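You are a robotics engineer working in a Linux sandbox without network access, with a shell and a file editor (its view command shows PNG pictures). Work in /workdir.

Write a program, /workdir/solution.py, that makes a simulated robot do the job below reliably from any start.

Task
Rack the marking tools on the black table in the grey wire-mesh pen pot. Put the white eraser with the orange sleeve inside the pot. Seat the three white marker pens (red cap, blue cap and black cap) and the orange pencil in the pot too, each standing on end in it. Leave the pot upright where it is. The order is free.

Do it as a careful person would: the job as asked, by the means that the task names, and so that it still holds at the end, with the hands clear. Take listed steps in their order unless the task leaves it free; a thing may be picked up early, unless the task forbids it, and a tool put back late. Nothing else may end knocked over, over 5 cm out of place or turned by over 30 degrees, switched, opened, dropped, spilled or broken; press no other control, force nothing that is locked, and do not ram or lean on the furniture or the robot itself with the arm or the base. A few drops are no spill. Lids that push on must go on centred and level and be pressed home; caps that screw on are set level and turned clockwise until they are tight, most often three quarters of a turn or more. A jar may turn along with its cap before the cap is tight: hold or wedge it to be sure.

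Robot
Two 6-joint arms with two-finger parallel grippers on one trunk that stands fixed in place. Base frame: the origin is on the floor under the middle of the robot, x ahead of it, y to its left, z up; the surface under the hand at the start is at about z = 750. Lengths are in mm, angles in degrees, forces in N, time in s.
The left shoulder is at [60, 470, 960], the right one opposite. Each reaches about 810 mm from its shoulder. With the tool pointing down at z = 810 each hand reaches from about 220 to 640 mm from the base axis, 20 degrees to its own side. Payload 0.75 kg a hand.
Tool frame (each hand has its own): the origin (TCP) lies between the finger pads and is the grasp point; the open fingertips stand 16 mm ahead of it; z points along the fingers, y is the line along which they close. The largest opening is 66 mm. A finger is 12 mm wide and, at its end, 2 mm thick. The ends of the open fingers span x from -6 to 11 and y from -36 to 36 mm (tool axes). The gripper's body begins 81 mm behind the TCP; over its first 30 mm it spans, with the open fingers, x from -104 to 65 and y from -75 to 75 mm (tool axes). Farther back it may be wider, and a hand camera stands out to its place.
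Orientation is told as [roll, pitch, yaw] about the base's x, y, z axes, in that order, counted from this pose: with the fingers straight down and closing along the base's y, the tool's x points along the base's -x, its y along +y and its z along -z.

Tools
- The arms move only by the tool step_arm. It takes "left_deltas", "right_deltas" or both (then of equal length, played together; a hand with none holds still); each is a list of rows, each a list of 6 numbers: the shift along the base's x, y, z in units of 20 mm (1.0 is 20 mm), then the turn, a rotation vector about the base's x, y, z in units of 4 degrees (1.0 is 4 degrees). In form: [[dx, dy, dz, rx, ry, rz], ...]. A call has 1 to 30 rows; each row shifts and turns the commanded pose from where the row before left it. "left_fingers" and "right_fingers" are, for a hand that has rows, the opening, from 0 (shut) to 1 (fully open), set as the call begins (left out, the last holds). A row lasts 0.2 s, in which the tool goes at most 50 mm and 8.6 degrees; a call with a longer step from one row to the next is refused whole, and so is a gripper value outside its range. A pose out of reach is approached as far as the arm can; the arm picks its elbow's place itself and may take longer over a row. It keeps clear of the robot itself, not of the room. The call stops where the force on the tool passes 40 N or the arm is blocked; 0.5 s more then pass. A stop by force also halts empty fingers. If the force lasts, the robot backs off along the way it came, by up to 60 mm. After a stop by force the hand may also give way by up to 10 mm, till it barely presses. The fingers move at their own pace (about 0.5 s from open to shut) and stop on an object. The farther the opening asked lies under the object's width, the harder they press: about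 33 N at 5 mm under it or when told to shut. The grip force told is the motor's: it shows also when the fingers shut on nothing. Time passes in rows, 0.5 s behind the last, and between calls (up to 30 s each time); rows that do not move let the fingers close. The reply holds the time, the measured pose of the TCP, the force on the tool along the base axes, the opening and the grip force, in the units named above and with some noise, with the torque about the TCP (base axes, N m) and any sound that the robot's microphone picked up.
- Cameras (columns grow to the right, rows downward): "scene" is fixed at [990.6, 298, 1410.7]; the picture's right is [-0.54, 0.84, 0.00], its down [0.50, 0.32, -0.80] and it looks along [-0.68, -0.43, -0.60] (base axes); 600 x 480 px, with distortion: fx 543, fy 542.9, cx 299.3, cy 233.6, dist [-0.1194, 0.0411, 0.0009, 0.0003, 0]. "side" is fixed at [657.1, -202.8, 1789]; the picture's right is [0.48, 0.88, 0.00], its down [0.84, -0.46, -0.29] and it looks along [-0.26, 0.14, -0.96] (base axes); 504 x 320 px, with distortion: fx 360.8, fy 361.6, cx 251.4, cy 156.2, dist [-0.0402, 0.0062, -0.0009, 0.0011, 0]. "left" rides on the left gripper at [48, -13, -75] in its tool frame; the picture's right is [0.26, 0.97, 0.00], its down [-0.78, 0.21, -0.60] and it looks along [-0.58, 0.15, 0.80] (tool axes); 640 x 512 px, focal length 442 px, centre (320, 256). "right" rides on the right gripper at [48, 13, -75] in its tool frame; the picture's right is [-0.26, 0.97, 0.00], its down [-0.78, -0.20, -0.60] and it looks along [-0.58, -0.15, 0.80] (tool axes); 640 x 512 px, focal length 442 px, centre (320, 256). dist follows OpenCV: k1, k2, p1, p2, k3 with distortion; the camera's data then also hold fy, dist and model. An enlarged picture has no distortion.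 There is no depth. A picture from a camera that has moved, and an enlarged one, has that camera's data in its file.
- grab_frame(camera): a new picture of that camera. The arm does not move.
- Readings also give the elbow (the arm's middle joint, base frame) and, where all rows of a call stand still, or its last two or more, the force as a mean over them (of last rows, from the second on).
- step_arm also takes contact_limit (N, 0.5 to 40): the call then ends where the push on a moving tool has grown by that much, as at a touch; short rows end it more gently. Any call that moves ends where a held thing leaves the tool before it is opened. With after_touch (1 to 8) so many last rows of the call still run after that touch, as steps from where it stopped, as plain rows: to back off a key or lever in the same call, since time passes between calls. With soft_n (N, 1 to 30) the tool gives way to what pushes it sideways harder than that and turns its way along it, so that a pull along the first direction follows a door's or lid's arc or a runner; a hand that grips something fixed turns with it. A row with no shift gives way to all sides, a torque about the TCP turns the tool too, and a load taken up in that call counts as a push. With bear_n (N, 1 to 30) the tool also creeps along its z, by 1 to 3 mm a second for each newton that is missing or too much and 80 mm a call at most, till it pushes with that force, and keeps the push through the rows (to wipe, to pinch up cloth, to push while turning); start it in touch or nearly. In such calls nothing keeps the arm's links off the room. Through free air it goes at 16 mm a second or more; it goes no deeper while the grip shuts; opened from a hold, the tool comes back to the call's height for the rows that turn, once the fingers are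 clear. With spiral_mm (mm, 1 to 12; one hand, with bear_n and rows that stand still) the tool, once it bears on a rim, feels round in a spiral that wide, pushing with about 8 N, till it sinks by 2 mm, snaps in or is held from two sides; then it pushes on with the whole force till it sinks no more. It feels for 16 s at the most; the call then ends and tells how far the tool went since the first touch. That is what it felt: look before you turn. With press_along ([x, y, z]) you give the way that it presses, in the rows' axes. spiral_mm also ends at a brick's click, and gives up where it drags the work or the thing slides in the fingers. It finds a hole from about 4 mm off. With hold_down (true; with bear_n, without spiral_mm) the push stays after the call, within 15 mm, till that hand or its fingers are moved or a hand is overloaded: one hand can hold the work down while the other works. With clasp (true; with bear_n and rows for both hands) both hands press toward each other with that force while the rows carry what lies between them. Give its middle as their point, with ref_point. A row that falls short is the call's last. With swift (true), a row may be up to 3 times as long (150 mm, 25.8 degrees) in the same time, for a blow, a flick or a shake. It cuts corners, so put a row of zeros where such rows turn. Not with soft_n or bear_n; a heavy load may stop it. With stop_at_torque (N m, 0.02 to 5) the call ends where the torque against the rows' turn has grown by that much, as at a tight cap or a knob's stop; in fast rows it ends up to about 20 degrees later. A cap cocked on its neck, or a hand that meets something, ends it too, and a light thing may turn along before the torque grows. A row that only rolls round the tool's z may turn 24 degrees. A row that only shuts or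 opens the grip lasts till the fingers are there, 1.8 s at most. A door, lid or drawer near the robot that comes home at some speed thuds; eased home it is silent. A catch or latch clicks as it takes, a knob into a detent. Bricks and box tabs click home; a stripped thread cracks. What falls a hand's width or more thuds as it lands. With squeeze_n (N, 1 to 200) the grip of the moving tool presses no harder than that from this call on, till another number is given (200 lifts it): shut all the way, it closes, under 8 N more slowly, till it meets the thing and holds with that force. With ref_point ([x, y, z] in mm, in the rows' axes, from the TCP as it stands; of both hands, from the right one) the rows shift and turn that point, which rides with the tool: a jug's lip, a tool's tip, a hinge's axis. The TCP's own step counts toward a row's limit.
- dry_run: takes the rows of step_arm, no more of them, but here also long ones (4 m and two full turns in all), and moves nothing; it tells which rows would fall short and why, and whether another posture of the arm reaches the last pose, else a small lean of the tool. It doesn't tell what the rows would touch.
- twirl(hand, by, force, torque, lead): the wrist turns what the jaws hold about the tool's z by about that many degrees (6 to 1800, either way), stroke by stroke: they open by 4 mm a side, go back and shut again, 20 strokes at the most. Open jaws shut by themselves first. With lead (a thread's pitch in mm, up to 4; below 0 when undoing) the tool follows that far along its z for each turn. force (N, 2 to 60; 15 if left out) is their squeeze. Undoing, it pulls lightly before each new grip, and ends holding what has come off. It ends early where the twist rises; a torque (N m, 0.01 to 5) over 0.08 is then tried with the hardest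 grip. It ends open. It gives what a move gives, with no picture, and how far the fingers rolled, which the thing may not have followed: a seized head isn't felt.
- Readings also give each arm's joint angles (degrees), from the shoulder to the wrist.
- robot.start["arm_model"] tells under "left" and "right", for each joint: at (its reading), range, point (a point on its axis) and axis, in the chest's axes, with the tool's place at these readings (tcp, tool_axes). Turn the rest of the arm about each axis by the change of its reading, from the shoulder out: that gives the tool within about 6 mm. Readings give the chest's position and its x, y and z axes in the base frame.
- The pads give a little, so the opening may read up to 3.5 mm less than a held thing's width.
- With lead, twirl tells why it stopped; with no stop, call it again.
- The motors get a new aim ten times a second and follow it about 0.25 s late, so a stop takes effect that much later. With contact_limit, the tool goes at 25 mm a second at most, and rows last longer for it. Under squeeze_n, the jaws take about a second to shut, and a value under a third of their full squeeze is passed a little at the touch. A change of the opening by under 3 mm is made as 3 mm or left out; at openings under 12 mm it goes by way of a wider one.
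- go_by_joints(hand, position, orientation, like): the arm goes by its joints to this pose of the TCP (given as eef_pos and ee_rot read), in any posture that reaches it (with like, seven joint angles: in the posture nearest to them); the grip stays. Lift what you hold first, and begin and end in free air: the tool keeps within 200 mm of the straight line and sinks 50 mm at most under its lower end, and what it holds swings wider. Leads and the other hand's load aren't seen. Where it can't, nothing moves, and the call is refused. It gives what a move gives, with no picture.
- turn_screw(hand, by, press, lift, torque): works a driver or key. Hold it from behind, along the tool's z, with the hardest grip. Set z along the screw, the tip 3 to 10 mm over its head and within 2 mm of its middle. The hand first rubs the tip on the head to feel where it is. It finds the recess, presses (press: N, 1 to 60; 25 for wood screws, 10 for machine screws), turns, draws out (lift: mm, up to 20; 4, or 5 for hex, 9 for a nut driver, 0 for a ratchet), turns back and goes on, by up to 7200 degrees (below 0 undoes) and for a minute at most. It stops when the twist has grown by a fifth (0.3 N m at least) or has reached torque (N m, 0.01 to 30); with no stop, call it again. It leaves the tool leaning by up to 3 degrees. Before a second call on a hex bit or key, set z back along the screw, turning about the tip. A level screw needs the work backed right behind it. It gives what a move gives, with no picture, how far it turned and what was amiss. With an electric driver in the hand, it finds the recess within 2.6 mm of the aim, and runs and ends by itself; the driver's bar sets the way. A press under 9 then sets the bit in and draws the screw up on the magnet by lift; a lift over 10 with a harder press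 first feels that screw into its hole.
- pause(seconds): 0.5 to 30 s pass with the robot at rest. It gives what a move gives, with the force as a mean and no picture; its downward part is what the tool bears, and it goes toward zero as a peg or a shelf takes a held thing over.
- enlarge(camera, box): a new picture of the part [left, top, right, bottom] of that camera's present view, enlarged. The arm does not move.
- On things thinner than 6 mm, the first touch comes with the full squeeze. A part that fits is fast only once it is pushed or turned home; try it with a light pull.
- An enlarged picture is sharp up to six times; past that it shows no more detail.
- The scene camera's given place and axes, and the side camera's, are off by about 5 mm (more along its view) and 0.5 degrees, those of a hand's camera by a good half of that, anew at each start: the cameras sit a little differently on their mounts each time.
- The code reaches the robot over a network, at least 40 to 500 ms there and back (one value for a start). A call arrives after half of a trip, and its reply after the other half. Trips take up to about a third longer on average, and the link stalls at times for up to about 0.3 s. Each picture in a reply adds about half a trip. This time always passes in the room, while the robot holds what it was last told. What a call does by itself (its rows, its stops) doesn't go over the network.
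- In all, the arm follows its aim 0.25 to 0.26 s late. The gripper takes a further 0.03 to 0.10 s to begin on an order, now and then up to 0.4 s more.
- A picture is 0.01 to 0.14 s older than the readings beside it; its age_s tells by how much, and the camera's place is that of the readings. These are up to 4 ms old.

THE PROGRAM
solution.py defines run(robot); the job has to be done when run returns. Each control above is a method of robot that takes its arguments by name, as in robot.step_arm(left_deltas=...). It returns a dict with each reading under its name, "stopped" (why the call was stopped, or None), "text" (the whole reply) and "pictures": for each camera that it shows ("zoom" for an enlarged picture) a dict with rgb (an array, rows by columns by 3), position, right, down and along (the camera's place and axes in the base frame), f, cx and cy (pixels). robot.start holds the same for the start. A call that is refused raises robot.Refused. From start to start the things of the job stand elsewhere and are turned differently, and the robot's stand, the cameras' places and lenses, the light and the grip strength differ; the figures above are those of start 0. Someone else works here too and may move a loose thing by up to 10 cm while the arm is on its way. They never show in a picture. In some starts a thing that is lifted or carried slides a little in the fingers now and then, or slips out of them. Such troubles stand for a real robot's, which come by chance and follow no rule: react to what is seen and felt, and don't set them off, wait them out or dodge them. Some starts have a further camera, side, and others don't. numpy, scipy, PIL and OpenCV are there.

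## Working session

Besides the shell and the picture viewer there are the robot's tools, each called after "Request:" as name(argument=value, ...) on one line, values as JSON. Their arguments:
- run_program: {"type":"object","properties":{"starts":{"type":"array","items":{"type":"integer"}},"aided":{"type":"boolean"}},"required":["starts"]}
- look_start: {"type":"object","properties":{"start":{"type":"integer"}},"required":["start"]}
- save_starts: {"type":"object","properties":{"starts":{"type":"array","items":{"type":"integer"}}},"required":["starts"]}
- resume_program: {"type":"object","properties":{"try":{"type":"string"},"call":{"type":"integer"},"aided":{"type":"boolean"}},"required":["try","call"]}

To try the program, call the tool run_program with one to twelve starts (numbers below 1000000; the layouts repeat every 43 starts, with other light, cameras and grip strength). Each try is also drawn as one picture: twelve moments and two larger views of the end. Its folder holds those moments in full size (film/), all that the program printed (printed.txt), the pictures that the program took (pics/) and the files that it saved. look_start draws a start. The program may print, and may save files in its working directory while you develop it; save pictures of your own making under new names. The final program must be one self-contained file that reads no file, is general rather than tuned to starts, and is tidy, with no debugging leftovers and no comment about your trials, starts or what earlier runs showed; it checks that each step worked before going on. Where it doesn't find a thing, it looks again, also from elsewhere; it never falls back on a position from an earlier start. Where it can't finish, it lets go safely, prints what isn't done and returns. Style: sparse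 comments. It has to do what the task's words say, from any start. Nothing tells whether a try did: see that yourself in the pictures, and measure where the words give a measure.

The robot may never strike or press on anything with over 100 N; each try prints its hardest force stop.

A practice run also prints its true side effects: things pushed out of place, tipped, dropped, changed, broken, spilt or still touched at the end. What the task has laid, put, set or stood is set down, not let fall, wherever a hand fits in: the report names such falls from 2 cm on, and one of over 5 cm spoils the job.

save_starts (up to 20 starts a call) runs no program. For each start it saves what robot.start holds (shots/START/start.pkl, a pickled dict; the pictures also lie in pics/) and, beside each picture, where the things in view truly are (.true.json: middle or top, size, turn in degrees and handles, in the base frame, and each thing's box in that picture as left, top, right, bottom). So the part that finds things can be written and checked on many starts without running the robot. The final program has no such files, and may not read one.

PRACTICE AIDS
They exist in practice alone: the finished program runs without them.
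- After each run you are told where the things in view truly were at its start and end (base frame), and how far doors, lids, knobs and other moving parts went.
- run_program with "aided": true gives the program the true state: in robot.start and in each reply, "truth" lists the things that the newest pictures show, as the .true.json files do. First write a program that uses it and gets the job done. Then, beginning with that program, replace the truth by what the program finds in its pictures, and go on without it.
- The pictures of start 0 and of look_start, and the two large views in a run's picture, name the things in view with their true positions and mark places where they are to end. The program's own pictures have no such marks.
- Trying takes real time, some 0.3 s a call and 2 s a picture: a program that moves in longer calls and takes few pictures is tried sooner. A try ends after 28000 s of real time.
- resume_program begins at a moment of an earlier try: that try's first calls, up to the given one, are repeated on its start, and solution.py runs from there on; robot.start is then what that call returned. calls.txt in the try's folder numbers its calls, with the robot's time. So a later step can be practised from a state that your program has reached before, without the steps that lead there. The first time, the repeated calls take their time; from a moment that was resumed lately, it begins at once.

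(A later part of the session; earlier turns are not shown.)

```bash
cd /workdir/dev; cat a_geom.py b_view.py c_model.py
```

```text
"""Racks the eraser, the three markers and the pencil in the pen pot.

Things are found by fitting their outlines to the pictures, and the same fits tell how the soft arms truly stand.
Each thing is taken by one end, turned upright and lowered along a free line to the pot's floor.
What can't be taken by an end is first laid or pushed to a handier place."""

import copy
import itertools
import math

import cv2
import numpy as np
from scipy.spatial.distance import cdist
from scipy.spatial.transform import Rotation

TABLE = 750.0
UP = np.array([0.0, 0.0, 1.0])
DOWN = np.diag([-1.0, 1.0, -1.0])
HANDS = ("left", "right")
rad = math.radians
norm = np.linalg.norm


def vec(*values):
    return np.array(values, float)


def unit(v):
    return v / (norm(v, axis=-1, keepdims=True) + 1e-12)


def rot_y(a):
    c, s = math.cos(a), math.sin(a)
    return np.array([[c, 0, s], [0, 1, 0], [-s, 0, c]])


def rot_z(a):
    c, s = math.cos(a), math.sin(a)
    return np.array([[c, -s, 0], [s, c, 0], [0, 0, 1]])


def rot_of(v):
    return cv2.Rodrigues(np.asarray(v, float))[0]


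def turn_of(R):
    v = vec(R[2, 1] - R[1, 2], R[0, 2] - R[2, 0], R[1, 0] - R[0, 1]) / 2
    s, c = math.sqrt(v @ v), (R[0, 0] + R[1, 1] + R[2, 2] - 1) / 2
    return v * math.atan2(s, c) / max(s, 1e-15) if c > -0.9 else Rotation.from_matrix(R).as_rotvec()


def turn_between(a, b):
    axis = np.cross(a, b)
    return unit(axis) * math.atan2(norm(axis), a @ b)


def heading(v):
    return math.atan2(v[1], v[0])


def bearing(a):
    return vec(math.cos(a), math.sin(a), 0)


def grid(reach, step):
    t = np.arange(-round(reach / step), round(reach / step) + 1) * step
    return np.stack(np.meshgrid(t, t), -1).reshape(-1, 2)


def spread(*values):
    """The covariance of a pose from its standard deviations in mm and degrees."""
    return np.diag(np.maximum(np.r_[values[:3], np.radians(values[3:])], 1e-4) ** 2)


class Pose:
    def __init__(self, p=(0, 0, 0), R=None):
        self.p = np.array(p, float)
        self.R = np.eye(3) if R is None else R

    def __matmul__(self, other):
        return Pose(self.p + self.R @ other.p, self.R @ other.R)

    def __call__(self, points):
        return np.asarray(points, float) @ self.R.T + self.p

    def inv(self):
        return Pose(-self.R.T @ self.p, self.R.T)

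    def moved(self, shift, turn=None):
        return Pose(self.p + shift, self.R if turn is None else rot_of(turn) @ self.R)

    def minus(self, other):
        return np.r_[self.p - other.p, turn_of(self.R @ other.R.T)]

    def toward(self, other, share):
        d = other.minus(self) * share
        return self.moved(d[:3], d[3:])


def differs(a, b, shift, degrees):
    d = a.minus(b)
    return norm(d[:3]) > shift or norm(d[3:]) > rad(degrees)


# ---------------------------------------------------------------- pictures

WHITE, GREY, RED, BLUE, ORANGE, DARK = range(6)
BRIGHT = 95


def layers_of(rgb):
    r, g, b = cv2.split(rgb)
    grey = (r + g + b) / 3
    return np.stack([np.minimum(np.minimum(r, g), b), grey, r - np.maximum(g, b), b - r,
                     np.minimum(r, 1.3 * g) - b, -np.maximum(np.maximum(r, g), b)])


def sample(image, uv):
    flat = uv.reshape(-1, uv.shape[-2], 2).astype(np.float32) if uv.ndim > 2 else uv[None].astype(np.float32)
    out = cv2.remap(image, flat, None, cv2.INTER_LINEAR, borderMode=cv2.BORDER_REPLICATE)
    return out.reshape(uv.shape[:-1] + image.shape[2:])


def behind(eye, points, balls):
    centres, rays = balls[:, :3] - eye, points - eye
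    along = unit(rays) @ centres.T
    inside = balls[:, 3] ** 2 - (centres ** 2).sum(1) + along ** 2
    return ((inside > 0) & (along > 0) & (along < norm(rays, axis=1)[:, None] - 2)).any(1)


class View:
    def __init__(self, picture, camera):
        self.camera = camera
        self.rgb = np.asarray(picture["rgb"])[..., :3].astype(np.float32)
        axes = np.c_[picture["right"], picture["down"], picture["along"]]
        self.told = self.pose = Pose(picture["position"], Rotation.from_matrix(axes).as_matrix())
        self.f = vec(picture["f"], picture.get("fy", picture["f"]))
        self.c = vec(picture["cx"], picture["cy"])
        self.dist = picture.get("dist")
        self.size = vec(self.rgb.shape[1], self.rgb.shape[0])
        self.clear = np.ones(self.rgb.shape[:2], np.float32)
        self.clear[[0, 1, -2, -1]] = 0
        self.clear[:, [0, 1, -2, -1]] = 0
        self.blockers = {}
        self.cache = {}

    def pixels(self, points):
        d = (np.asarray(points) - self.pose.p) @ self.pose.R
        xy = np.clip(d[..., :2] / np.maximum(d[..., 2:], 1.0), -4, 4)
        if self.dist is not None:
            k1, k2, p1, p2, k3 = self.dist
            x, y = xy[..., 0], xy[..., 1]
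            r = np.minimum(x * x + y * y, 1.2)
            g = 1 + r * (k1 + r * (k2 + r * k3))
            xy = np.stack([x * g + 2 * p1 * x * y + p2 * (r + 2 * x * x),
                           y * g + p1 * (r + 2 * y * y) + 2 * p2 * x * y], -1)
        return xy * self.f + self.c

    def scale(self, points):
        """Pixels to the millimetre."""
        return self.f[0] / np.maximum((points - self.pose.p) @ self.pose.R[:, 2], 20.0)

    def shows(self, uv):
        return sample(self.clear, uv) > 0.9

    def blocked(self, points, name):
        """Which points lie behind the balls that stand for other things."""
        balls = [b for owner, b in self.blockers.items() if owner != name]
        return behind(self.pose.p, points, np.vstack(balls)) if balls else np.zeros(len(points), bool)

    def layers(self, blur):
        if blur not in self.cache:
            self.cache[blur] = layers_of(cv2.GaussianBlur(self.rgb, (0, 0), blur))
        return self.cache[blur]

    def hide(self, points, margin=3):
        uv = np.clip(self.pixels(points), -3000, 3000)
        hull = cv2.convexHull(uv.round().astype(np.int32))
        cv2.fillConvexPoly(self.clear, hull, 0)
        cv2.polylines(self.clear, [hull], True, 0, 2 * margin + 1)

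    def without(self, things):
        """The same view with these things, each a set of balls, blanked out."""
        view = copy.copy(self)
        view.clear = self.clear.copy()
        for balls in things:
            view.hide(np.vstack([balls[:, :3] + (balls[:, 3:] + 3) * way for way in np.r_[np.eye(3), -np.eye(3)]]), 2)
        return view


# ---------------------------------------------------------------- shapes
# An outline is a table of rows: point, tangent, outward direction, layer, weight, ridge width.

def outline_rows(points, tangent, outward, layer, weight=1.0, ridge=0.0):
    rows = np.empty((len(points), 12))
    rows[:, :3], rows[:, 3:6], rows[:, 6:9] = points, tangent, outward
    rows[:, 9:] = layer, weight, ridge
    return rows


class Rod:
    """Round about its x axis. Sides are (from, to, radii, layer), rings (place, radius, way, layer, is an end)."""

    def __init__(self, length, radius, sides, rings):
        self.length, self.radius, self.sides, self.rings = length, radius, sides, rings
        self.rest, self.half = radius, vec(length / 2, radius, radius)
        x = np.linspace(-1, 1, int(length / max(radius, 5)) + 1) * (length / 2 - 0.7 * radius)
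        self.balls = np.c_[x, 0 * x, 0 * x, 0 * x + radius]

    def outline(self, eye):
        x = vec(1, 0, 0)
        away = max(math.hypot(eye[1], eye[2]), self.radius + 1)
        front = unit(vec(0, eye[1], eye[2]))
        side = np.cross(x, front)
        out = []
        for s0, s1, r0, r1, layer in self.sides:
            t = np.linspace(0, 1, max(2, int((s1 - s0) / 4)))[:, None]
            s, r = s0 + (s1 - s0) * t, r0 + (r1 - r0) * t
            for sign in (-1, 1):
                n = sign * side * np.sqrt(1 - (r / away) ** 2) + front * r / away
                tangent = x + n * (r1 - r0) / (s1 - s0)
                out.append(outline_rows(s * x + r * n, tangent, n, layer, 0.4 if layer == DARK else 1))
        for s, r, way, layer, end in self.rings:
            faces_eye = end and (eye[0] - s) * way > 0
            limit = 0.75 * math.acos(r / away * (-1 if faces_eye else 1))
            a = np.linspace(-limit, limit, 7 if r > 5 else 3)[:, None]
            n = (-front if faces_eye else front) * np.cos(a) + side * np.sin(a)
            out.append(outline_rows(s * x + r * n, np.cross(x, n), way * x, layer, 0.4 if layer == DARK else 1))
        return np.vstack(out)


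def marker(colour):
    sides = [(-57, 16, 8.55, 8.55, WHITE), (24, 61, 8.9, 8.9, colour), (-66, -61, 8.55, 8.55, colour)]
    rings = [(-59.5, 8.55, -1, WHITE, False), (18.5, 8.55, 1, WHITE, False),
             (-67.5, 8.4, -1, colour, True), (67.3, 7.2, 1, colour, True)]
    if colour != DARK:
        rings.append((21.2, 8.9, -1, colour, False))
    return Rod(135, 9, sides, rings)


def pencil():
    sides = [(-45, 44, 3.75, 3.75, ORANGE), (49, 57, 2.9, 1.5, GREY), (-62.5, -59.5, 3.2, 3.2, GREY)]
    rings = [(-47.5, 3.7, -1, ORANGE, False), (-64, 2.4, -1, GREY, True), (60, 0.9, 1, GREY, False)]
    return Rod(128, 3.6, sides, rings)


class Eraser:
    length, radius, rest, half = 62, 11, 6, vec(31, 11, 6)
    balls = np.array([(x, y, 0, 6.5) for x in np.linspace(-26, 26, 9) for y in (-5.5, 0, 5.5)])

    # Boxes: from, to, half width, half height, layer, and the ends that belong to them.
    parts = ((-30.3, 7.3, 11.2, 6.1, ORANGE, ()),
             (7.3, 30.8, 10.6, 5.6, WHITE, (1,)),
             (-30.8, -30.3, 10.6, 5.6, WHITE, (-1,)))

    def __init__(self):
        self.edges = []
        for x0, x1, hy, hz, layer, capped in self.parts:
            mid, half, axes = vec((x0 + x1) / 2, 0, 0), vec((x1 - x0) / 2, hy, hz), np.eye(3)
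            for k, a, b in itertools.product(np.flatnonzero(half > 2), (-1, 1), (-1, 1)):
                faces = axes[(k + 1) % 3] * a, axes[(k + 2) % 3] * b
                t = np.linspace(-1, 1, int(half[k] / 1.7))[:, None] * (half[k] - 2)
                points = mid + sum(faces) * half + t * axes[k]
                shown = [n[0] in capped if n[0] else half[0] > 2 for n in faces]
                rows = [outline_rows(points, axes[k], n, layer) for n in faces[::-1]]
                self.edges.append((points[0], faces, shown, rows))

    def outline(self, eye):
        out = []
        for point, faces, shown, rows in self.edges:
            seen = [show and (eye - point) @ n > 0 for n, show in zip(faces, shown)]
            if seen[0] != seen[1]:
                out.append(rows[int(seen[1])])
        return np.vstack(out or rows)


class Pot:
    radius, inner, bore, height, floor, rest = 41, 37.5, 35.5, 98, 4, 0
    balls = np.array([(*(39.3 * bearing(rad(a))[:2]), z, 2) for a in range(0, 360, 20) for z in (0, 97)])

    def outline(self, eye):
        a = np.linspace(0, 2 * math.pi, 60, endpoint=False)
        n = np.c_[np.cos(a), np.sin(a), 0 * a]
        tangent = np.cross(UP, n)
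        return np.vstack([outline_rows(39.3 * n + 97.6 * UP, tangent, n, GREY, 1, 3.0),
                          outline_rows(40.7 * n + 10.8 * UP, tangent, n, GREY, 0.7)])


CAPS = {"red marker": RED, "blue marker": BLUE, "black marker": DARK}
SHAPES = {"pot": Pot(), "eraser": Eraser(), "pencil": pencil(), **{name: marker(cap) for name, cap in CAPS.items()}}
TOOLS = [name for name in SHAPES if name != "pot"]
POT = SHAPES["pot"]
NO_BALL = vec(0, 0, 0, 1)


def placed(balls, pose):
    return np.c_[pose(balls[:, :3]), balls[:, 3]]


def depths(balls, others):
    """How deep each of these balls lies in any of the others."""
    return (balls[:, 3:] + others[:, 3] - cdist(balls[:, :3], others[:, :3])).max(1)


def lying(name, x, y, yaw):
    return Pose((x, y, TABLE + SHAPES[name].rest), rot_z(yaw))


def resting(name, pose):
    """The nearest pose in which a thing rests on the table."""
    if name != "eraser" and on_end(pose):
        return pose.moved(UP * (TABLE - ends(name, pose)[0][2]))
    if name != "eraser":
        return lying(name, *pose.p[:2], heading(pose.R[:, 0]))
    k = np.argmax(np.abs(pose.R[2]))
    R = rot_of(turn_between(pose.R[:, k] * np.sign(pose.R[2, k]), UP)) @ pose.R
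    return Pose((*pose.p[:2], TABLE + Eraser.half[k]), R)


def on_end(pose):
    return abs(pose.R[2, 0]) > 0.7


def ends(name, pose):
    """The lower and the upper end of a thing."""
    half = pose.R[:, 0] * math.copysign(SHAPES[name].length / 2, pose.R[2, 0])
    return pose.p - half, pose.p + half


class Trace:
    """An outline as it falls in a picture."""

    def __init__(self, view, name, pose):
        rows = SHAPES[name].outline(pose.inv()(view.pose.p))
        self.view, self.points = view, rows[:, :3]
        self.layer, self.full = rows[:, 9].astype(int), rows[:, 10].sum()
        world = pose(np.stack([rows[:, :3], rows[:, :3] + 0.2 * rows[:, 3:6], rows[:, :3] + 0.2 * rows[:, 6:9]]))
        uv, ahead, out = view.pixels(world)
        normal = unit((ahead - uv)[:, ::-1] * (1, -1))
        self.uv, self.normal = uv, normal * np.sign(((out - uv) * normal).sum(1) + 1e-12)[:, None]
        scale = view.scale(world[0])
        self.ridge = rows[:, 11] * scale
        self.weight = rows[:, 10] * (scale < view.f[0] / 21) * ~view.blocked(world[0], name)
        self.raised = pose.p[2] > TABLE + 35
        if self.raised:
            self.weight *= np.minimum(15 * norm(ahead - uv, axis=1), 1)

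    def contrast(self, uv, reach, blur):
        """How much the places uv (points x tries x 2) look like this outline, even shaded before a bright ground."""
        stack = self.view.layers(blur)
        out = np.zeros(uv.shape[:2], np.float32)
        for layer in np.unique(self.layer):
            k = self.layer == layer
            ridge = self.ridge[k].max() > 0
            step = (self.normal[k] * (np.maximum(0.5 * self.ridge[k] + 0.8 * reach, 1.5)[:, None]
                                      if ridge else reach))[:, None]
            inner, outer = sample(stack[layer], uv[k] - step), sample(stack[layer], uv[k] + step)
            level = sample(stack[GREY], uv[k])
            if ridge:
                out[k] = (level - 0.35 * (inner + outer) - 0.3 * np.maximum(inner, outer)) / (0.2 * level + 10)
            else:
                out[k] = (inner - outer) / (0.25 * level + (8 if layer == DARK else 14))
            if layer in (WHITE, GREY) and (self.raised or ridge and self.view.camera not in HANDS):
                ground = np.minimum(*(sample(stack[WHITE], uv[k] + far * step) for far in (1, 2.5)))
                own = sample(stack[WHITE], uv[k] if ridge else uv[k] - step)
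                shaded = (ground > BRIGHT) & (own > 0.22 * ground)
                out[k] = np.where(shaded, np.maximum(out[k], (ground - own) / (0.25 * level + 14)), out[k])
        return out

    def votes(self, reach=1.5, blur=0.8):
        """For each point, how far the picture confirms it and how much it counts."""
        inner, outer = (sample(self.view.layers(blur)[WHITE], self.uv + way * reach * self.normal) for way in (-1, 1))
        white_on_white = (self.layer == WHITE) & (outer > BRIGHT) & (inner > 0.45 * outer) & (inner < 1.3 * outer)
        votes = np.tanh(self.contrast(self.uv[:, None], reach, blur))[:, 0]
        return votes, self.view.shows(self.uv) * self.weight * ~white_on_white

    def in_sight(self):
        return (self.view.shows(self.uv) * self.weight).sum() / self.full

    def match(self, reach=1.5, blur=0.8):
        """How well the visible outline is confirmed, its weakest colour counting extra."""
        votes, seen = self.votes(reach, blur)
        parts = [self.layer == layer for layer in np.unique(self.layer) if layer not in (DARK, GREY)]
        parts = [votes[k] @ seen[k] / seen[k].sum() for k in parts if seen[k].sum() > 5]
        whole = votes @ seen / max(seen.sum(), 0.3 * self.full)
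        told = seen.sum() / max(self.in_sight() * self.full, 1)
        return (0.6 * whole + 0.4 * min(parts + [whole])) * (0.65 + 0.35 * told)

    def edges(self, span):
        """Nearest fitting edges within span pixels: model points, picture places, normals, weights."""
        t = np.arange(-span, span + 0.1, 0.5)
        uv = self.uv[:, None] + t[None, :, None] * self.normal[:, None]
        raw = self.contrast(uv, 1.5, 0.8)
        seen = self.view.shows(uv)
        best = np.argmax(np.minimum(raw, 1 + 0.1 * raw) * seen * np.exp(-0.5 * (t / span) ** 2), 1)
        rows = np.arange(len(raw))
        for _ in range(3):
            best = np.clip(best, 1, len(t) - 2)
            best = best + np.argmax(np.stack([raw[rows, best + i] for i in (-1, 0, 1)]), 0) - 1
        ok = (best > 0) & (best < len(t) - 1)
        best = np.clip(best, 1, len(t) - 2)
        a, b, c = (raw[rows, best + i] for i in (-1, 0, 1))
        offset = t[best] + 0.5 * np.clip(0.5 * (a - c) / np.minimum(a - 2 * b + c, -1e-6), -1, 1)
        weight = self.weight * np.clip(b, 0, 1) * ok * seen[rows, best] * (b > 0.15)
        k = weight > 0
        return self.points[k], (self.uv + offset[:, None] * self.normal)[k], self.normal[k], weight[k]


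def fit(sights, place, cov, spans, seen_at=None):
    """Fits outlines to edges. A sight is (view, name); place(d) gives their poses for a change d of covariance cov.

    Returns the change, its new covariance and how far it strains the old one."""
    n = len(cov)
    root = np.linalg.cholesky(cov + 1e-13 * np.eye(n))
    z, H = np.zeros(n), np.eye(n)
    for span in spans:
        poses = place(root @ z)
        found = [Trace(view, name, pose).edges(span) for (view, name), pose in zip(sights, seen_at or poses)]
        twists = np.array([[b.minus(a) for a, b in zip(poses, place(root @ (z + 0.01 * e)))] for e in np.eye(n)]) / 0.01
        for soft in (99, 99, 20, 5, 2) if seen_at else (span / 2, span / 4, span / 8):
            H, g = np.eye(n), z.copy()
            for k, pose in enumerate(place(root @ z)):
                (points, uv, normal, weight), view = found[k], sights[k][0]
                if len(points) < 4:
                    continue
                X = pose(points)
                miss = ((view.pixels(X + np.r_[np.zeros((1, 3)), 0.05 * np.eye(3)][:, None]) - uv) * normal).sum(2)
                slope = (miss[1:] - miss[0]).T / 0.05
                J = np.c_[slope, np.cross(X - pose.p, slope)] @ twists[:, k].T
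                noise = np.hypot(0.6, 0.2 * view.scale(X))
                w = weight / (6 * noise ** 2) / (1 + (miss[0] / np.maximum(soft, noise)) ** 2)
                H += J.T @ (J * w[:, None])
                g += J.T @ (w * miss[0])
            z = z - np.linalg.solve(H, g)
        seen_at = None
    return root @ z, root @ np.linalg.inv(H) @ root.T, z @ z


def refine(views, name, pose, cov, slack=4.0):
    """The pose near this one that fits the views best; slack is how far off it may be, in mm."""
    span = float(np.clip(slack * max(view.scale(pose.p) for view in views), 3, 14))
    d = fit([(view, name) for view in views], lambda d: [pose.moved(d[:3], d[3:])] * len(views),
            cov, (span, span / 2 + 1, 2.5))[0]
    return pose.moved(d[:3], d[3:])


# Cross sections of a finger: tool z, least and greatest x, inner and outer face from the gap's side.
FINGER = np.array([(16, -3, 8, 0, 2), (-30, -20, 18.5, 4.6, 24), (-38, -23, 20.5, 5.4, 26),
                   (-42, -25, 27, 5.8, 27), (-50, -26, 31, 6.6, 27.5), (-56, -22, 29, 7.2, 27.5)])


def finger_corners(section, side, opening):
    z, x0, x1, y0, y1 = section
    return [(x, side * (opening / 2 + y), z) for x in (x0, x1) for y in (y0, y1)]


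def hide_fingers(view, tool, opening):
    for side in (-1, 1):
        for a, b in zip(FINGER, FINGER[1:]):
            view.hide(tool(finger_corners(a, side, opening) + finger_corners(b, side, opening)), 5)
```

```bash
cd /workdir/dev; cat d_search.py e_kin.py f_belief.py
```

```text
# ---------------------------------------------------------------- searching the table

AREA_MIDDLE, AREA_HALF = vec(480, 0), vec(350, 680)
HANDY_MIDDLE, HANDY_HALF = vec(465, 0), vec(255, 440)
CELL = 2.0


def plan_view(view, centre, half, z):
    """The picture laid on the level z, in a box about centre."""
    x, y = (c + np.arange(-int(h / CELL), int(h / CELL) + 1) * CELL for c, h in zip(centre, half))
    points = np.stack(np.broadcast_arrays(x[None], y[:, None], z), -1)
    uv = view.pixels(points)
    zoom = view.scale(np.r_[centre, z]) * CELL
    rgb = cv2.GaussianBlur(view.rgb, (0, 0), min(0.4 * zoom, 2)) if zoom > 1.5 else view.rgb
    seen = view.shows(uv) & ((points - view.pose.p) @ view.pose.R[:, 2] > 30)
    return sample(rgb, uv), seen, points[..., :2]


def pot_places(view, centre, half, count):
    total = 0
    for z, share in ((97.6, 1.0), (10.8, 0.6)):
        rgb, seen, points = plan_view(view, centre, half + 50, TABLE + z)
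        level = np.log(rgb.mean(2) + 12)
        thin = cv2.morphologyEx(level, cv2.MORPH_TOPHAT, np.ones((7, 7), np.uint8))
        r = np.hypot(*grid(50, CELL).T).reshape(51, 51)
        ring, beside = np.exp(-((r - 39.3) / 1.8) ** 2), np.exp(-((r - 47) / 2.5) ** 2)
        kernel = (ring / ring.sum() - beside / beside.sum()).astype(np.float32)
        total = total + share * cv2.filter2D(np.minimum(thin, 0.45) * seen, -1, kernel)
    total, points, out = total[25:-25, 25:-25], points[25:-25, 25:-25], []
    for _ in range(count):
        at = points[np.unravel_index(np.argmax(total), total.shape)]
        out.append(lying("pot", *at, 0))
        total[norm(points - at, axis=-1) < 14] = -9
    return out


class Turned:
    """Plan views turned so that things at one angle lie along their rows."""

    def __init__(self, maps, degrees):
        h, w = maps[0].shape
        c, s = abs(math.cos(rad(degrees))), abs(math.sin(rad(degrees)))
        size = (int(w * c + h * s), int(w * s + h * c))
        self.warp = cv2.getRotationMatrix2D((w / 2, h / 2), degrees, 1)
        self.warp[:, 2] += (size[0] - w) / 2, (size[1] - h) / 2
        self.maps = [cv2.warpAffine(m, self.warp, size, borderMode=cv2.BORDER_REPLICATE) for m in maps]
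        self.size, self.means, self.way = (w, h), {}, 1

    def box(self, layer, x, length, width, y=0):
        key = layer, int(length / CELL) | 1, int(width / CELL) | 1
        if key not in self.means:
            self.means[key] = cv2.blur(self.maps[layer], key[1:])
        return np.roll(self.means[key], (-round(y / CELL), -round(self.way * x / CELL)), (0, 1))

    def stripe(self, layer, x, length, width, beside, full):
        out = np.maximum(self.box(layer, x, length, width, beside), self.box(layer, x, length, width, -beside))
        return np.minimum((self.box(layer, x, length, width) - out) / full, 1)

    def likeness(self, name):
        box, stripe = self.box, self.stripe
        if name == "pencil":
            parts = [stripe(ORANGE, x, 22, 2, 10, 0.6) for x in (-37, -12, 12, 37)]
            beyond = np.maximum(box(ORANGE, 70, 12, 2), box(ORANGE, -62, 12, 2))
            score = 0.5 * np.min(parts, 0) + 0.5 * np.mean(parts, 0) - 0.2 * beyond
        else:
            barrel = np.sort([stripe(WHITE, x, 24, 6, 18, 0.7) for x in (-45, -20, 4)], 0)
            steps = [box(WHITE, on, 14, 6) - box(WHITE, off, 14, 6) for on, off in ((8, 30), (-49, -69))]
            score = 0.3 * barrel[0] + 0.18 * barrel[1] + 0.12 * barrel[2] + 0.4 * np.minimum(np.min(steps, 0), 1)
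            cap = stripe(CAPS[name], 44, 38, 6, 18, 1.0 if name == "black marker" else 0.5)
            on_paper = np.min([box(WHITE, x, 24, 6) for x in (-45, -20, 4)], 0) - math.log(BRIGHT)
            score = np.maximum(score, 0.7 * np.minimum(cap, 4 * on_paper))
            if name == "black marker":
                tints = [stripe(layer, x, 34, 6, 18, 0.4) for layer in (RED, BLUE) for x in (44, -85)]
                score -= 0.5 * np.maximum(np.max(tints, 0), 0)
            else:
                score = np.minimum(0.5 * (score + cap), 2 * cap)
        return cv2.warpAffine(score, self.warp, self.size, flags=cv2.WARP_INVERSE_MAP | cv2.INTER_LINEAR)


def lying_places(view, names, centre, half, count):
    rgb, seen, points = plan_view(view, centre, half + 90, TABLE + 7)
    if not seen.any():
        return {name: [] for name in names}
    stack = layers_of(rgb)
    level = stack[GREY] + 25
    maps = [np.log(stack[WHITE] + 15), np.log(level), *(stack[[RED, BLUE, ORANGE]] / level), -np.log(level)]
    maps = [np.where(seen, m, np.median(m[seen])).astype(np.float32) for m in maps]
    best = {name: (np.full(seen.shape, -9, np.float32), np.zeros(seen.shape)) for name in names}
    for degrees in range(0, 180, 5):
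        turned = Turned(maps, degrees)
        for turned.way in (1, -1):
            for name, (top, yaw) in best.items():
                score = turned.likeness(name)
                yaw[score > top] = rad(degrees) + (turned.way < 0) * math.pi
                np.maximum(top, score, out=top)
    out = {name: [] for name in names}
    for name, (top, yaw) in best.items():
        top, yaw, at = (a[45:-45, 45:-45] for a in (top, yaw, points))
        for _ in range(count):
            k = np.unravel_index(np.argmax(top), top.shape)
            if top[k] > 0.15:
                out[name].append(lying(name, *at[k], yaw[k]))
            offset = np.abs((at - at[k]) @ rot_z(yaw[k])[:2, :2])
            top[(offset[..., 0] < 0.5 * SHAPES[name].length) & (offset[..., 1] < 14)] = -9
    return out


def eraser_places(view, centre, half, count):
    """For each patch of orange, the best few ways in which the eraser may rest there."""
    rgb, seen, points = plan_view(view, centre, half, TABLE + 10)
    stack = layers_of(rgb)
    orange = (stack[ORANGE] / (stack[GREY] + 25) * seen).clip(0, 0.6)
    ground = cv2.morphologyEx(orange, cv2.MORPH_OPEN, np.ones((23, 23)))
    patch = cv2.blur(cv2.erode(orange, np.ones((3, 3))), (7, 7)) - ground
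    postures = (np.eye(3), rot_of((math.pi / 2, 0, 0)), rot_y(math.pi / 2), rot_y(-math.pi / 2))
    shifts, out = ((0, 0, 0), (4, 0, 0), (-4, 0, 0), (0, 4, 0), (0, -4, 0)), []
    for _ in range(count):
        k = np.unravel_index(np.argmax(patch), patch.shape)
        near = norm(points - points[k], axis=-1) < 36
        if patch[k] > 0.08:
            middle = np.average(points[near], 0, np.minimum(orange[near], 0.9 * patch[k]) ** 4)
            ray = vec(*middle, TABLE + 10) - view.pose.p
            out.append([])
            for posture in postures:
                guesses = [resting("eraser", Pose(R=rot_z(yaw) @ posture)) for yaw in np.radians(np.arange(0, 360, 12))]
                sleeves = [guess(vec(-11.5, 0, 0)) for guess in guesses]
                guesses = [guess.moved(view.pose.p + ray * (sleeve[2] - view.pose.p[2]) / ray[2] - sleeve + shift)
                           for guess, sleeve in zip(guesses, sleeves) for shift in shifts]
                out[-1] += sorted(guesses, key=lambda guess: -agreement([view], "eraser", guess, 2.5))[:2]
        patch[near] = -9
    return out


def twin(name, pose):
    """The pose end for end that is easily mistaken for this one."""
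    return pose @ Pose(({"black marker": -41.0, "pencil": -1.5, "eraser": -23.0}[name], 0, 0), rot_z(math.pi))


def strip(view, pose, x0, x1, ys, name=None):
    """Colours along lines beside a thing's axis; with its name, only where nothing is in front."""
    side = unit(np.cross(pose.R[:, 0], pose.p - view.pose.p))
    points = pose.p + np.linspace(x0, x1, 12)[None, :, None] * pose.R[:, 0] + ys[:, None, None] * side
    uv = view.pixels(points)
    seen = view.shows(uv).all(0) & (not name or ~view.blocked(points.mean(0), name))
    return sample(view.rgb, uv)[:, seen] if seen.sum() > 5 else None


def right_way_round(view, name, pose):
    """Positive as far as the view speaks for this pose rather than its twin."""
    marks = []
    for option in (pose, twin(name, pose)):
        if name == "pencil":
            ends = [strip(view, option, *x, np.linspace(-1.5, 1.5, 3), name) for x in ((46, 55), (-56, -49))]
            if any(end is None for end in ends):
                return 0.0
            warmth = [(end[..., 0] - end[..., 2]).mean() / (end.mean() + 25) for end in ends]
            marks.append(4 * (warmth[0] - warmth[1]))
        else:
            cap = strip(view, option, 30, 60, np.arange(-13, 13.1, 1), name)
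            if cap is None:
                return 0.0
            level = np.log(cap.mean(2) + 8)
            level -= level.mean(0)
            profile = level.mean(1, keepdims=True)
            marks.append(math.log((profile.std() + 0.02) / ((level - profile).std() + 0.03)))
    return (marks[0] - marks[1]) * (1 - (unit(pose.p - view.pose.p) @ pose.R[:, 0]) ** 2)


def settle(view, name, pose, doubt=0.0):
    """Fits a thing that rests on the table; doubt is how far off the camera's height may be."""
    tilt = doubt / 2.5
    pose = refine([view], name, pose, spread(6, 6, doubt, tilt, tilt, 0 if name == "pot" else 6))
    return Trace(view, name, pose).match(), pose


def slide(view, name, pose, doubt=0.0):
    """Like settle, but first moves a lying thing along its length, about which its long edges tell nothing."""
    best = settle(view, name, pose, doubt)
    if name == "pot" or on_end(pose):
        return best
    options = [best[1] @ Pose((x, 0, 0)) for x in range(-22, 23, 2) if abs(x) > 2]
    other = settle(view, name, max(options, key=lambda option: agreement([view], name, option, 1.2)), doubt)
    return other if other[0] > best[0] + 0.04 else best


def search(view, names, centre=None, reach=0, doubt=0.0, count=3):
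    """For each name, the places on the table where it may be, as (match, pose), best first."""
    centre, half = (AREA_MIDDLE, AREA_HALF) if centre is None else (centre[:2], vec(reach, reach))
    pens = [name for name in names if name not in ("pot", "eraser")]
    places = lying_places(view, pens, centre, half, count) if pens else {}
    for name in pens:
        if name == "pencil":
            variants = [Pose((x, 0, 0)) for x in (-8, 0, 8)]
        else:
            variants = [Pose(), Pose((88, 0, 0), rot_z(math.pi))]
        places[name] = [[pose @ variant for variant in variants] for pose in places[name]]
    if "pot" in names:
        places["pot"] = [[pose] for pose in pot_places(view, centre, half, count)]
    if "eraser" in names:
        places["eraser"] = eraser_places(view, centre, half + 30, count + 1)
    out = {}
    for name, groups in places.items():
        out[name] = []
        for group in groups:
            fits = [settle(view, name, pose, doubt) for pose in group]
            pose = max(fits, key=lambda entry: entry[0] + 0.07 * (entry[1].R[2, 2] > 0.7))[1]
            match, pose = slide(view, name, pose, doubt)
            if name in ("pencil", "black marker") and right_way_round(view, name, pose) < 0:
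                match, pose = settle(view, name, twin(name, pose), doubt)
            remote = (np.abs(pose.p[:2] - HANDY_MIDDLE) - HANDY_HALF).max()
            out[name].append((match - np.clip(remote / 150, 0, 0.2), pose))
        out[name].sort(key=lambda entry: -entry[0])
    return out


def agreement(views, name, pose, tolerance=0.0):
    """The match over several views, each counting as far as it has the thing in sight."""
    total, weight = 0.0, 0.0
    for view in views:
        trace, reach = Trace(view, name, pose), float(np.clip(tolerance * view.scale(pose.p), 1.5, 7))
        share = min(trace.in_sight(), 0.6)
        total += share * trace.match(reach, 0.8 if reach < 2.5 else 1.6 if reach < 5 else 3.0)
        weight += share
    return total / max(weight, 0.3)


def support(views, name, pose):
    """Grows with the match and with the length of outline that the views confirm."""
    return 2 * agreement(views, name, pose) + sum(np.dot(*Trace(view, name, pose).votes()) for view in views) / 10


def pursue(views, name, guesses, cov, allowed=lambda pose: True):
    """Tries guessed poses on the views and fits the best few; the first guess is favoured."""
    scores = np.array([agreement(views, name, pose, 2.2) for pose in guesses])
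    tips = np.array([pose(np.diag(SHAPES[name].half)[:2]).ravel() for pose in guesses])
    best, k = (-1.0, guesses[0]), 0
    for attempt in range(min(7, len(guesses))):
        pose = refine(views, name, guesses[k], cov)
        score = agreement(views, name, pose)
        if score > best[0] + (0.06 if best[0] > 0 and attempt else 0) and allowed(pose):
            best = (score, pose)
        scores[norm(tips - tips[k], axis=1) < 5] = -9
        k = np.argmax(scores)
    return best


def clutter_of(view, things):
    """Plan maps of where the table is bare, and of where something bright lies that is none of these things."""
    rgb, seen, points = plan_view(view, AREA_MIDDLE, AREA_HALF, TABLE + 4)
    level = np.log(cv2.GaussianBlur(rgb, (0, 0), 1.0).mean(2) + 15)
    usual = np.median(level[seen & (np.abs(points - (430, 0)) < (150, 400)).all(2)])
    ground = np.minimum(cv2.morphologyEx(level, cv2.MORPH_OPEN, np.ones((31, 31), np.uint8)), usual + 0.35)
    bright = (level - ground > 0.6) & plan_view(view.without(things), AREA_MIDDLE, AREA_HALF, TABLE + 4)[1]
    return seen & ~bright, cv2.morphologyEx(bright.astype(np.uint8), cv2.MORPH_OPEN, np.ones((3, 3))) > 0


class Margin:
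    """How far points lie inside the marked part of a plan map."""

    def __init__(self, marked):
        self.depth = CELL * np.minimum(cv2.distanceTransform(marked.astype(np.uint8), cv2.DIST_L2, 3), 99)

    def __call__(self, points):
        return sample(self.depth, (points[..., :2] - AREA_MIDDLE + AREA_HALF) / CELL)


# ---------------------------------------------------------------- arm geometry

UPPER, FORE, HAND, BEND = 305.9, 300.0, 199.7, rad(11.25)
SIDE = {"left": 1, "right": -1}
SHOULDER = {hand: vec(60, 470 * side, 960) for hand, side in SIDE.items()}
LEAST = np.radians([-170, -98, 39, -168, 16, -168])
MOST = np.radians([170, 68.5, 165, 168, 121, 168])
EASY = np.radians([10, 10, 20, 25, 20, 25])


def chain(hand, q):
    """Elbow, wrist and tool pose."""
    waist = rot_z(q[0])
    elbow = SHOULDER[hand] + UPPER * (waist @ rot_y(q[1] + BEND)[:, 2])
    fore = waist @ rot_y(q[1] + q[2])
    wrist = elbow + FORE * fore[:, 2]
    R = fore @ rot_z(q[3]) @ rot_y(q[4]) @ rot_z(q[5])
    return elbow, wrist, Pose(wrist + HAND * R[:, 2], R)


def solve(hand, tool):
    x, y, z = tool.p - HAND * tool.R[:, 2] - SHOULDER[hand]
    d = math.sqrt(x * x + y * y + z * z)
    if not 60 < d < UPPER + FORE:
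        return None
    waist, line = math.atan2(y, x), math.atan2(math.hypot(x, y), z)
    above = math.acos((UPPER ** 2 + d * d - FORE ** 2) / (2 * UPPER * d))
    below = math.acos((FORE ** 2 + d * d - UPPER ** 2) / (2 * FORE * d))
    M = (rot_z(waist) @ rot_y(line + below)).T @ tool.R
    return vec(waist, line - above - BEND, above + below + BEND, math.atan2(M[1, 2], M[0, 2]),
               math.atan2(math.hypot(M[0, 2], M[1, 2]), M[2, 2]), math.atan2(M[2, 1], -M[2, 0]))


def awkwardness(q):
    """Grows near the joints' limits, a stretched elbow and a straight wrist."""
    room = -1 if q is None else np.minimum(q - LEAST, MOST - q)
    return math.inf if np.min(room) < 0 else float((np.maximum(1 - room / EASY, 0) ** 2).sum())


def loads(q):
    """The levers by which gravity bends each joint."""
    sp, cp = math.sin(q[1] + q[2]), math.cos(q[1] + q[2])
    s4, c4, s5, c5 = math.sin(q[3]), math.cos(q[3]), math.sin(q[4]), math.cos(q[4])
    shoulder = 0.95 * math.sin(q[1] + BEND) + 0.7 * sp + 0.4 * (cp * c4 * s5 + sp * c5)
    return vec(0, shoulder, sp, -sp * s4 * s5, cp * s5 + c4 * sp * c5, 0)


def pointing(azimuth, tilt):
    return rot_z(azimuth) @ rot_y(-tilt) @ DOWN


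def finger_points(opening):
    z = vec(16, 11, 6, 1, -4, -9, -14, -20, -26, -33, -42, -50, -58)
    x0, x1, y0, y1 = (np.interp(-z, -FINGER[:, 0], FINGER[:, k]) for k in range(1, 5))
    return np.vstack([np.c_[x, side * (opening / 2 + y), z, 0 * z]
                      for side in (-1, 1) for x in (x0, (x0 + x1) / 2, x1) for y in (y0, y1)])


def finger_balls(opening):
    return np.array([(2, side * (opening / 2 + y), z, r) for side in (-1, 1)
                     for y, z, r in ((2, 10, 7), (6, -4, 12), (13, -24, 19), (17, -48, 27))])


def body_balls(hand):
    rail = [(0, y, -88, 23) for y in np.linspace(-60, 60, 7)]
    return np.array(rail + [(50, -13 * SIDE[hand], -79, 15), (-52, 0, -112, 30), (-80, 0, -112, 32),
                            (0, 0, -125, 40), (0, 0, -160, 42), (0, 0, -200, 50)])


def link_balls(hand, q):
    elbow, wrist, _ = chain(hand, q)
    t = np.linspace(0, 0.86, 7)[:, None]
    return np.c_[elbow + t * (wrist - elbow), np.full(len(t), 40)]


def arm_balls(hand, q, tool, opening):
    """The whole arm, as it stands in the cameras' way."""
    upper = SHOULDER[hand] + np.linspace(0, UPPER, 9)[:, None] * (rot_z(q[0]) @ rot_y(q[1])[:, 2])
    gripper = placed(np.vstack([finger_balls(opening), body_balls(hand)]), tool)
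    return np.vstack([np.c_[upper, np.linspace(35, 65, 9)], link_balls(hand, q), gripper])


# ---------------------------------------------------------------- what is known

# Joint offsets, base shift, give of the joints under load, and the camera's seat on the hand.
ARM_DOUBT = np.r_[np.radians([0.7, 0.6, 0.6, 2.4, 2.4, 2.4]), 7, 7, 4, np.radians([0, 0.3, 0.3, 0.2, 0.2, 0]),
                  2.2, 2.2, 3.5, np.radians([0.25] * 3)]
ARM_FLEX = np.radians([0, 0, 0, 0.2, 0.15, 0])
ARM_SLACK = spread(0.8, 0.8, 1.0, 0.2, 0.2, 0.15)
CAMERA_DOUBT = spread(8, 8, 8, 0.7, 0.7, 0.7)


def on_table(name, reach, turn):
    return spread(reach, reach, 0.2, 0.1, 0.1, 0 if name == "pot" else turn)


class Belief:
    """One Gaussian over the errors of arms and cameras and over the poses of the things."""

    def __init__(self):
        sizes = {hand: len(ARM_DOUBT) for hand in HANDS}
        sizes.update(dict.fromkeys([hand + " slack" for hand in HANDS] + ["scene", "side"] + list(SHAPES), 6))
        ends = np.cumsum(list(sizes.values()))
        self.slot = {key: np.arange(end - size, end) for (key, size), end in zip(sizes.items(), ends)}
        self.x, self.P = np.zeros(ends[-1]), np.zeros((ends[-1],) * 2)
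        self.base, self.holder, self.q, self.mount = {}, {}, {}, {}
        self.forget_arms()
        for camera in ("scene", "side"):
            self.reset(camera, CAMERA_DOUBT)

    def forget_arms(self):
        for hand in HANDS:
            self.reset(hand, np.diag(ARM_DOUBT ** 2))
            self.reset(hand + " slack", ARM_SLACK)

    def reset(self, key, cov):
        k = self.slot[key]
        self.x[k], self.P[k], self.P[:, k] = 0, 0, 0
        self.P[np.ix_(k, k)] = cov

    def loosen(self, key, cov):
        self.P[np.ix_(self.slot[key], self.slot[key])] += cov

    def arm_at(self, hand, reading):
        q = solve(hand, reading)
        if q is None:
            return
        keep = math.exp(-norm(q - self.q.get(hand, q)) / rad(40))
        k = self.slot[hand + " slack"]
        self.x[k] *= keep
        self.P[k] *= keep
        self.P[:, k] *= keep
        self.loosen(hand + " slack", (1 - keep ** 2) * ARM_SLACK)
        self.q[hand] = q

    def put(self, name, pose, cov, hand=None):
        """Starts a thing afresh: in the room, or in the tool frame of a hand."""
        self.base[name], self.holder[name] = pose, hand
        self.reset(name, cov)

    def drop(self, name):
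        self.base.pop(name, None)
        self.holder.pop(name, None)

    def bend(self, hand, q, x):
        k = x[self.slot[hand]]
        return k[:6] + (ARM_FLEX + k[9:15]) * loads(q)

    def tool(self, hand, x=None, q=None):
        """Where the tool truly is at these joint readings."""
        x, q = self.x if x is None else x, self.q[hand] if q is None else q
        slack = x[self.slot[hand + " slack"]]
        return chain(hand, q + self.bend(hand, q, x))[2].moved(x[self.slot[hand][6:9]] + slack[:3], slack[3:])

    def joints(self, hand, tool):
        """The joint readings at which the tool is truly there."""
        slack = self.x[self.slot[hand + " slack"]]
        q = solve(hand, tool.moved(-self.x[self.slot[hand][6:9]] - slack[:3], -slack[3:]))
        return None if q is None else q - self.bend(hand, q, self.x)

    def camera(self, view, x=None):
        x = self.x if x is None else x
        error = x[self.slot[view.camera][-6:]]
        if view.camera not in HANDS:
            return view.told.moved(error[:3], error[3:])
        return self.tool(view.camera, x) @ self.mount[view.camera] @ Pose(error[:3], rot_of(error[3:]))

    def own_pose(self, name, x=None):
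        d = (self.x if x is None else x)[self.slot[name]]
        return self.base[name].moved(d[:3], d[3:])

    def pose(self, name, x=None):
        hand = self.holder[name]
        return self.tool(hand, x) @ self.own_pose(name, x) if hand else self.own_pose(name, x)

    def balls(self, skip=()):
        return {name: placed(SHAPES[name].balls, self.pose(name)) for name in self.base
                if name != "pot" and name not in skip}

    def apparent(self, view, names):
        """The slots that bear on these things in this view, and their poses in it as those change."""
        carriers = {view.camera} | {self.holder[name] for name in names if self.holder[name]}
        keys = sorted(carriers) + [hand + " slack" for hand in HANDS if hand in carriers] + list(names)
        k = np.concatenate([self.slot[key] for key in keys])
        k = k[np.diag(self.P)[k] > 0]

        def place(d):
            x = self.x.copy()
            x[k] += d
            back = view.pose @ self.camera(view, x).inv()
            return [back @ self.pose(name, x) for name in names]

        return k, place

    def doubt(self, view, name):
        """The covariance of a thing's pose as this view would show it."""
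        k, place = self.apparent(view, [name])
        here = place(np.zeros(len(k)))[0]
        J = np.array([place(1e-4 * e)[0].minus(here) for e in np.eye(len(k))]).T / 1e-4
        return J @ self.P[np.ix_(k, k)] @ J.T

    def learn(self, view, found, limit=40):
        """Takes in the things found in a view, unless they strain what is known or don't fit together."""
        k, place = self.apparent(view, list(found))
        before = self.P[np.ix_(k, k)]
        d, after, strain = fit([(view, name) for name in found], place, before, (3, 4, 2.5), list(found.values()))
        spoilt = (Trace(view, name, fitted).match() < Trace(view, name, pose).match() - 0.5
                  for (name, pose), fitted in zip(found.items(), place(d)))
        if strain > limit or any(spoilt):
            return False
        scale = np.sqrt(np.diag(before))
        gain = np.linalg.solve(before / np.outer(scale, scale), self.P[k] / scale[:, None]).T / scale
        self.x += gain @ d
        self.P -= gain @ (before - after) @ gain.T
        self.P = (self.P + self.P.T) / 2
        view.pose = self.camera(view)
        return True
```

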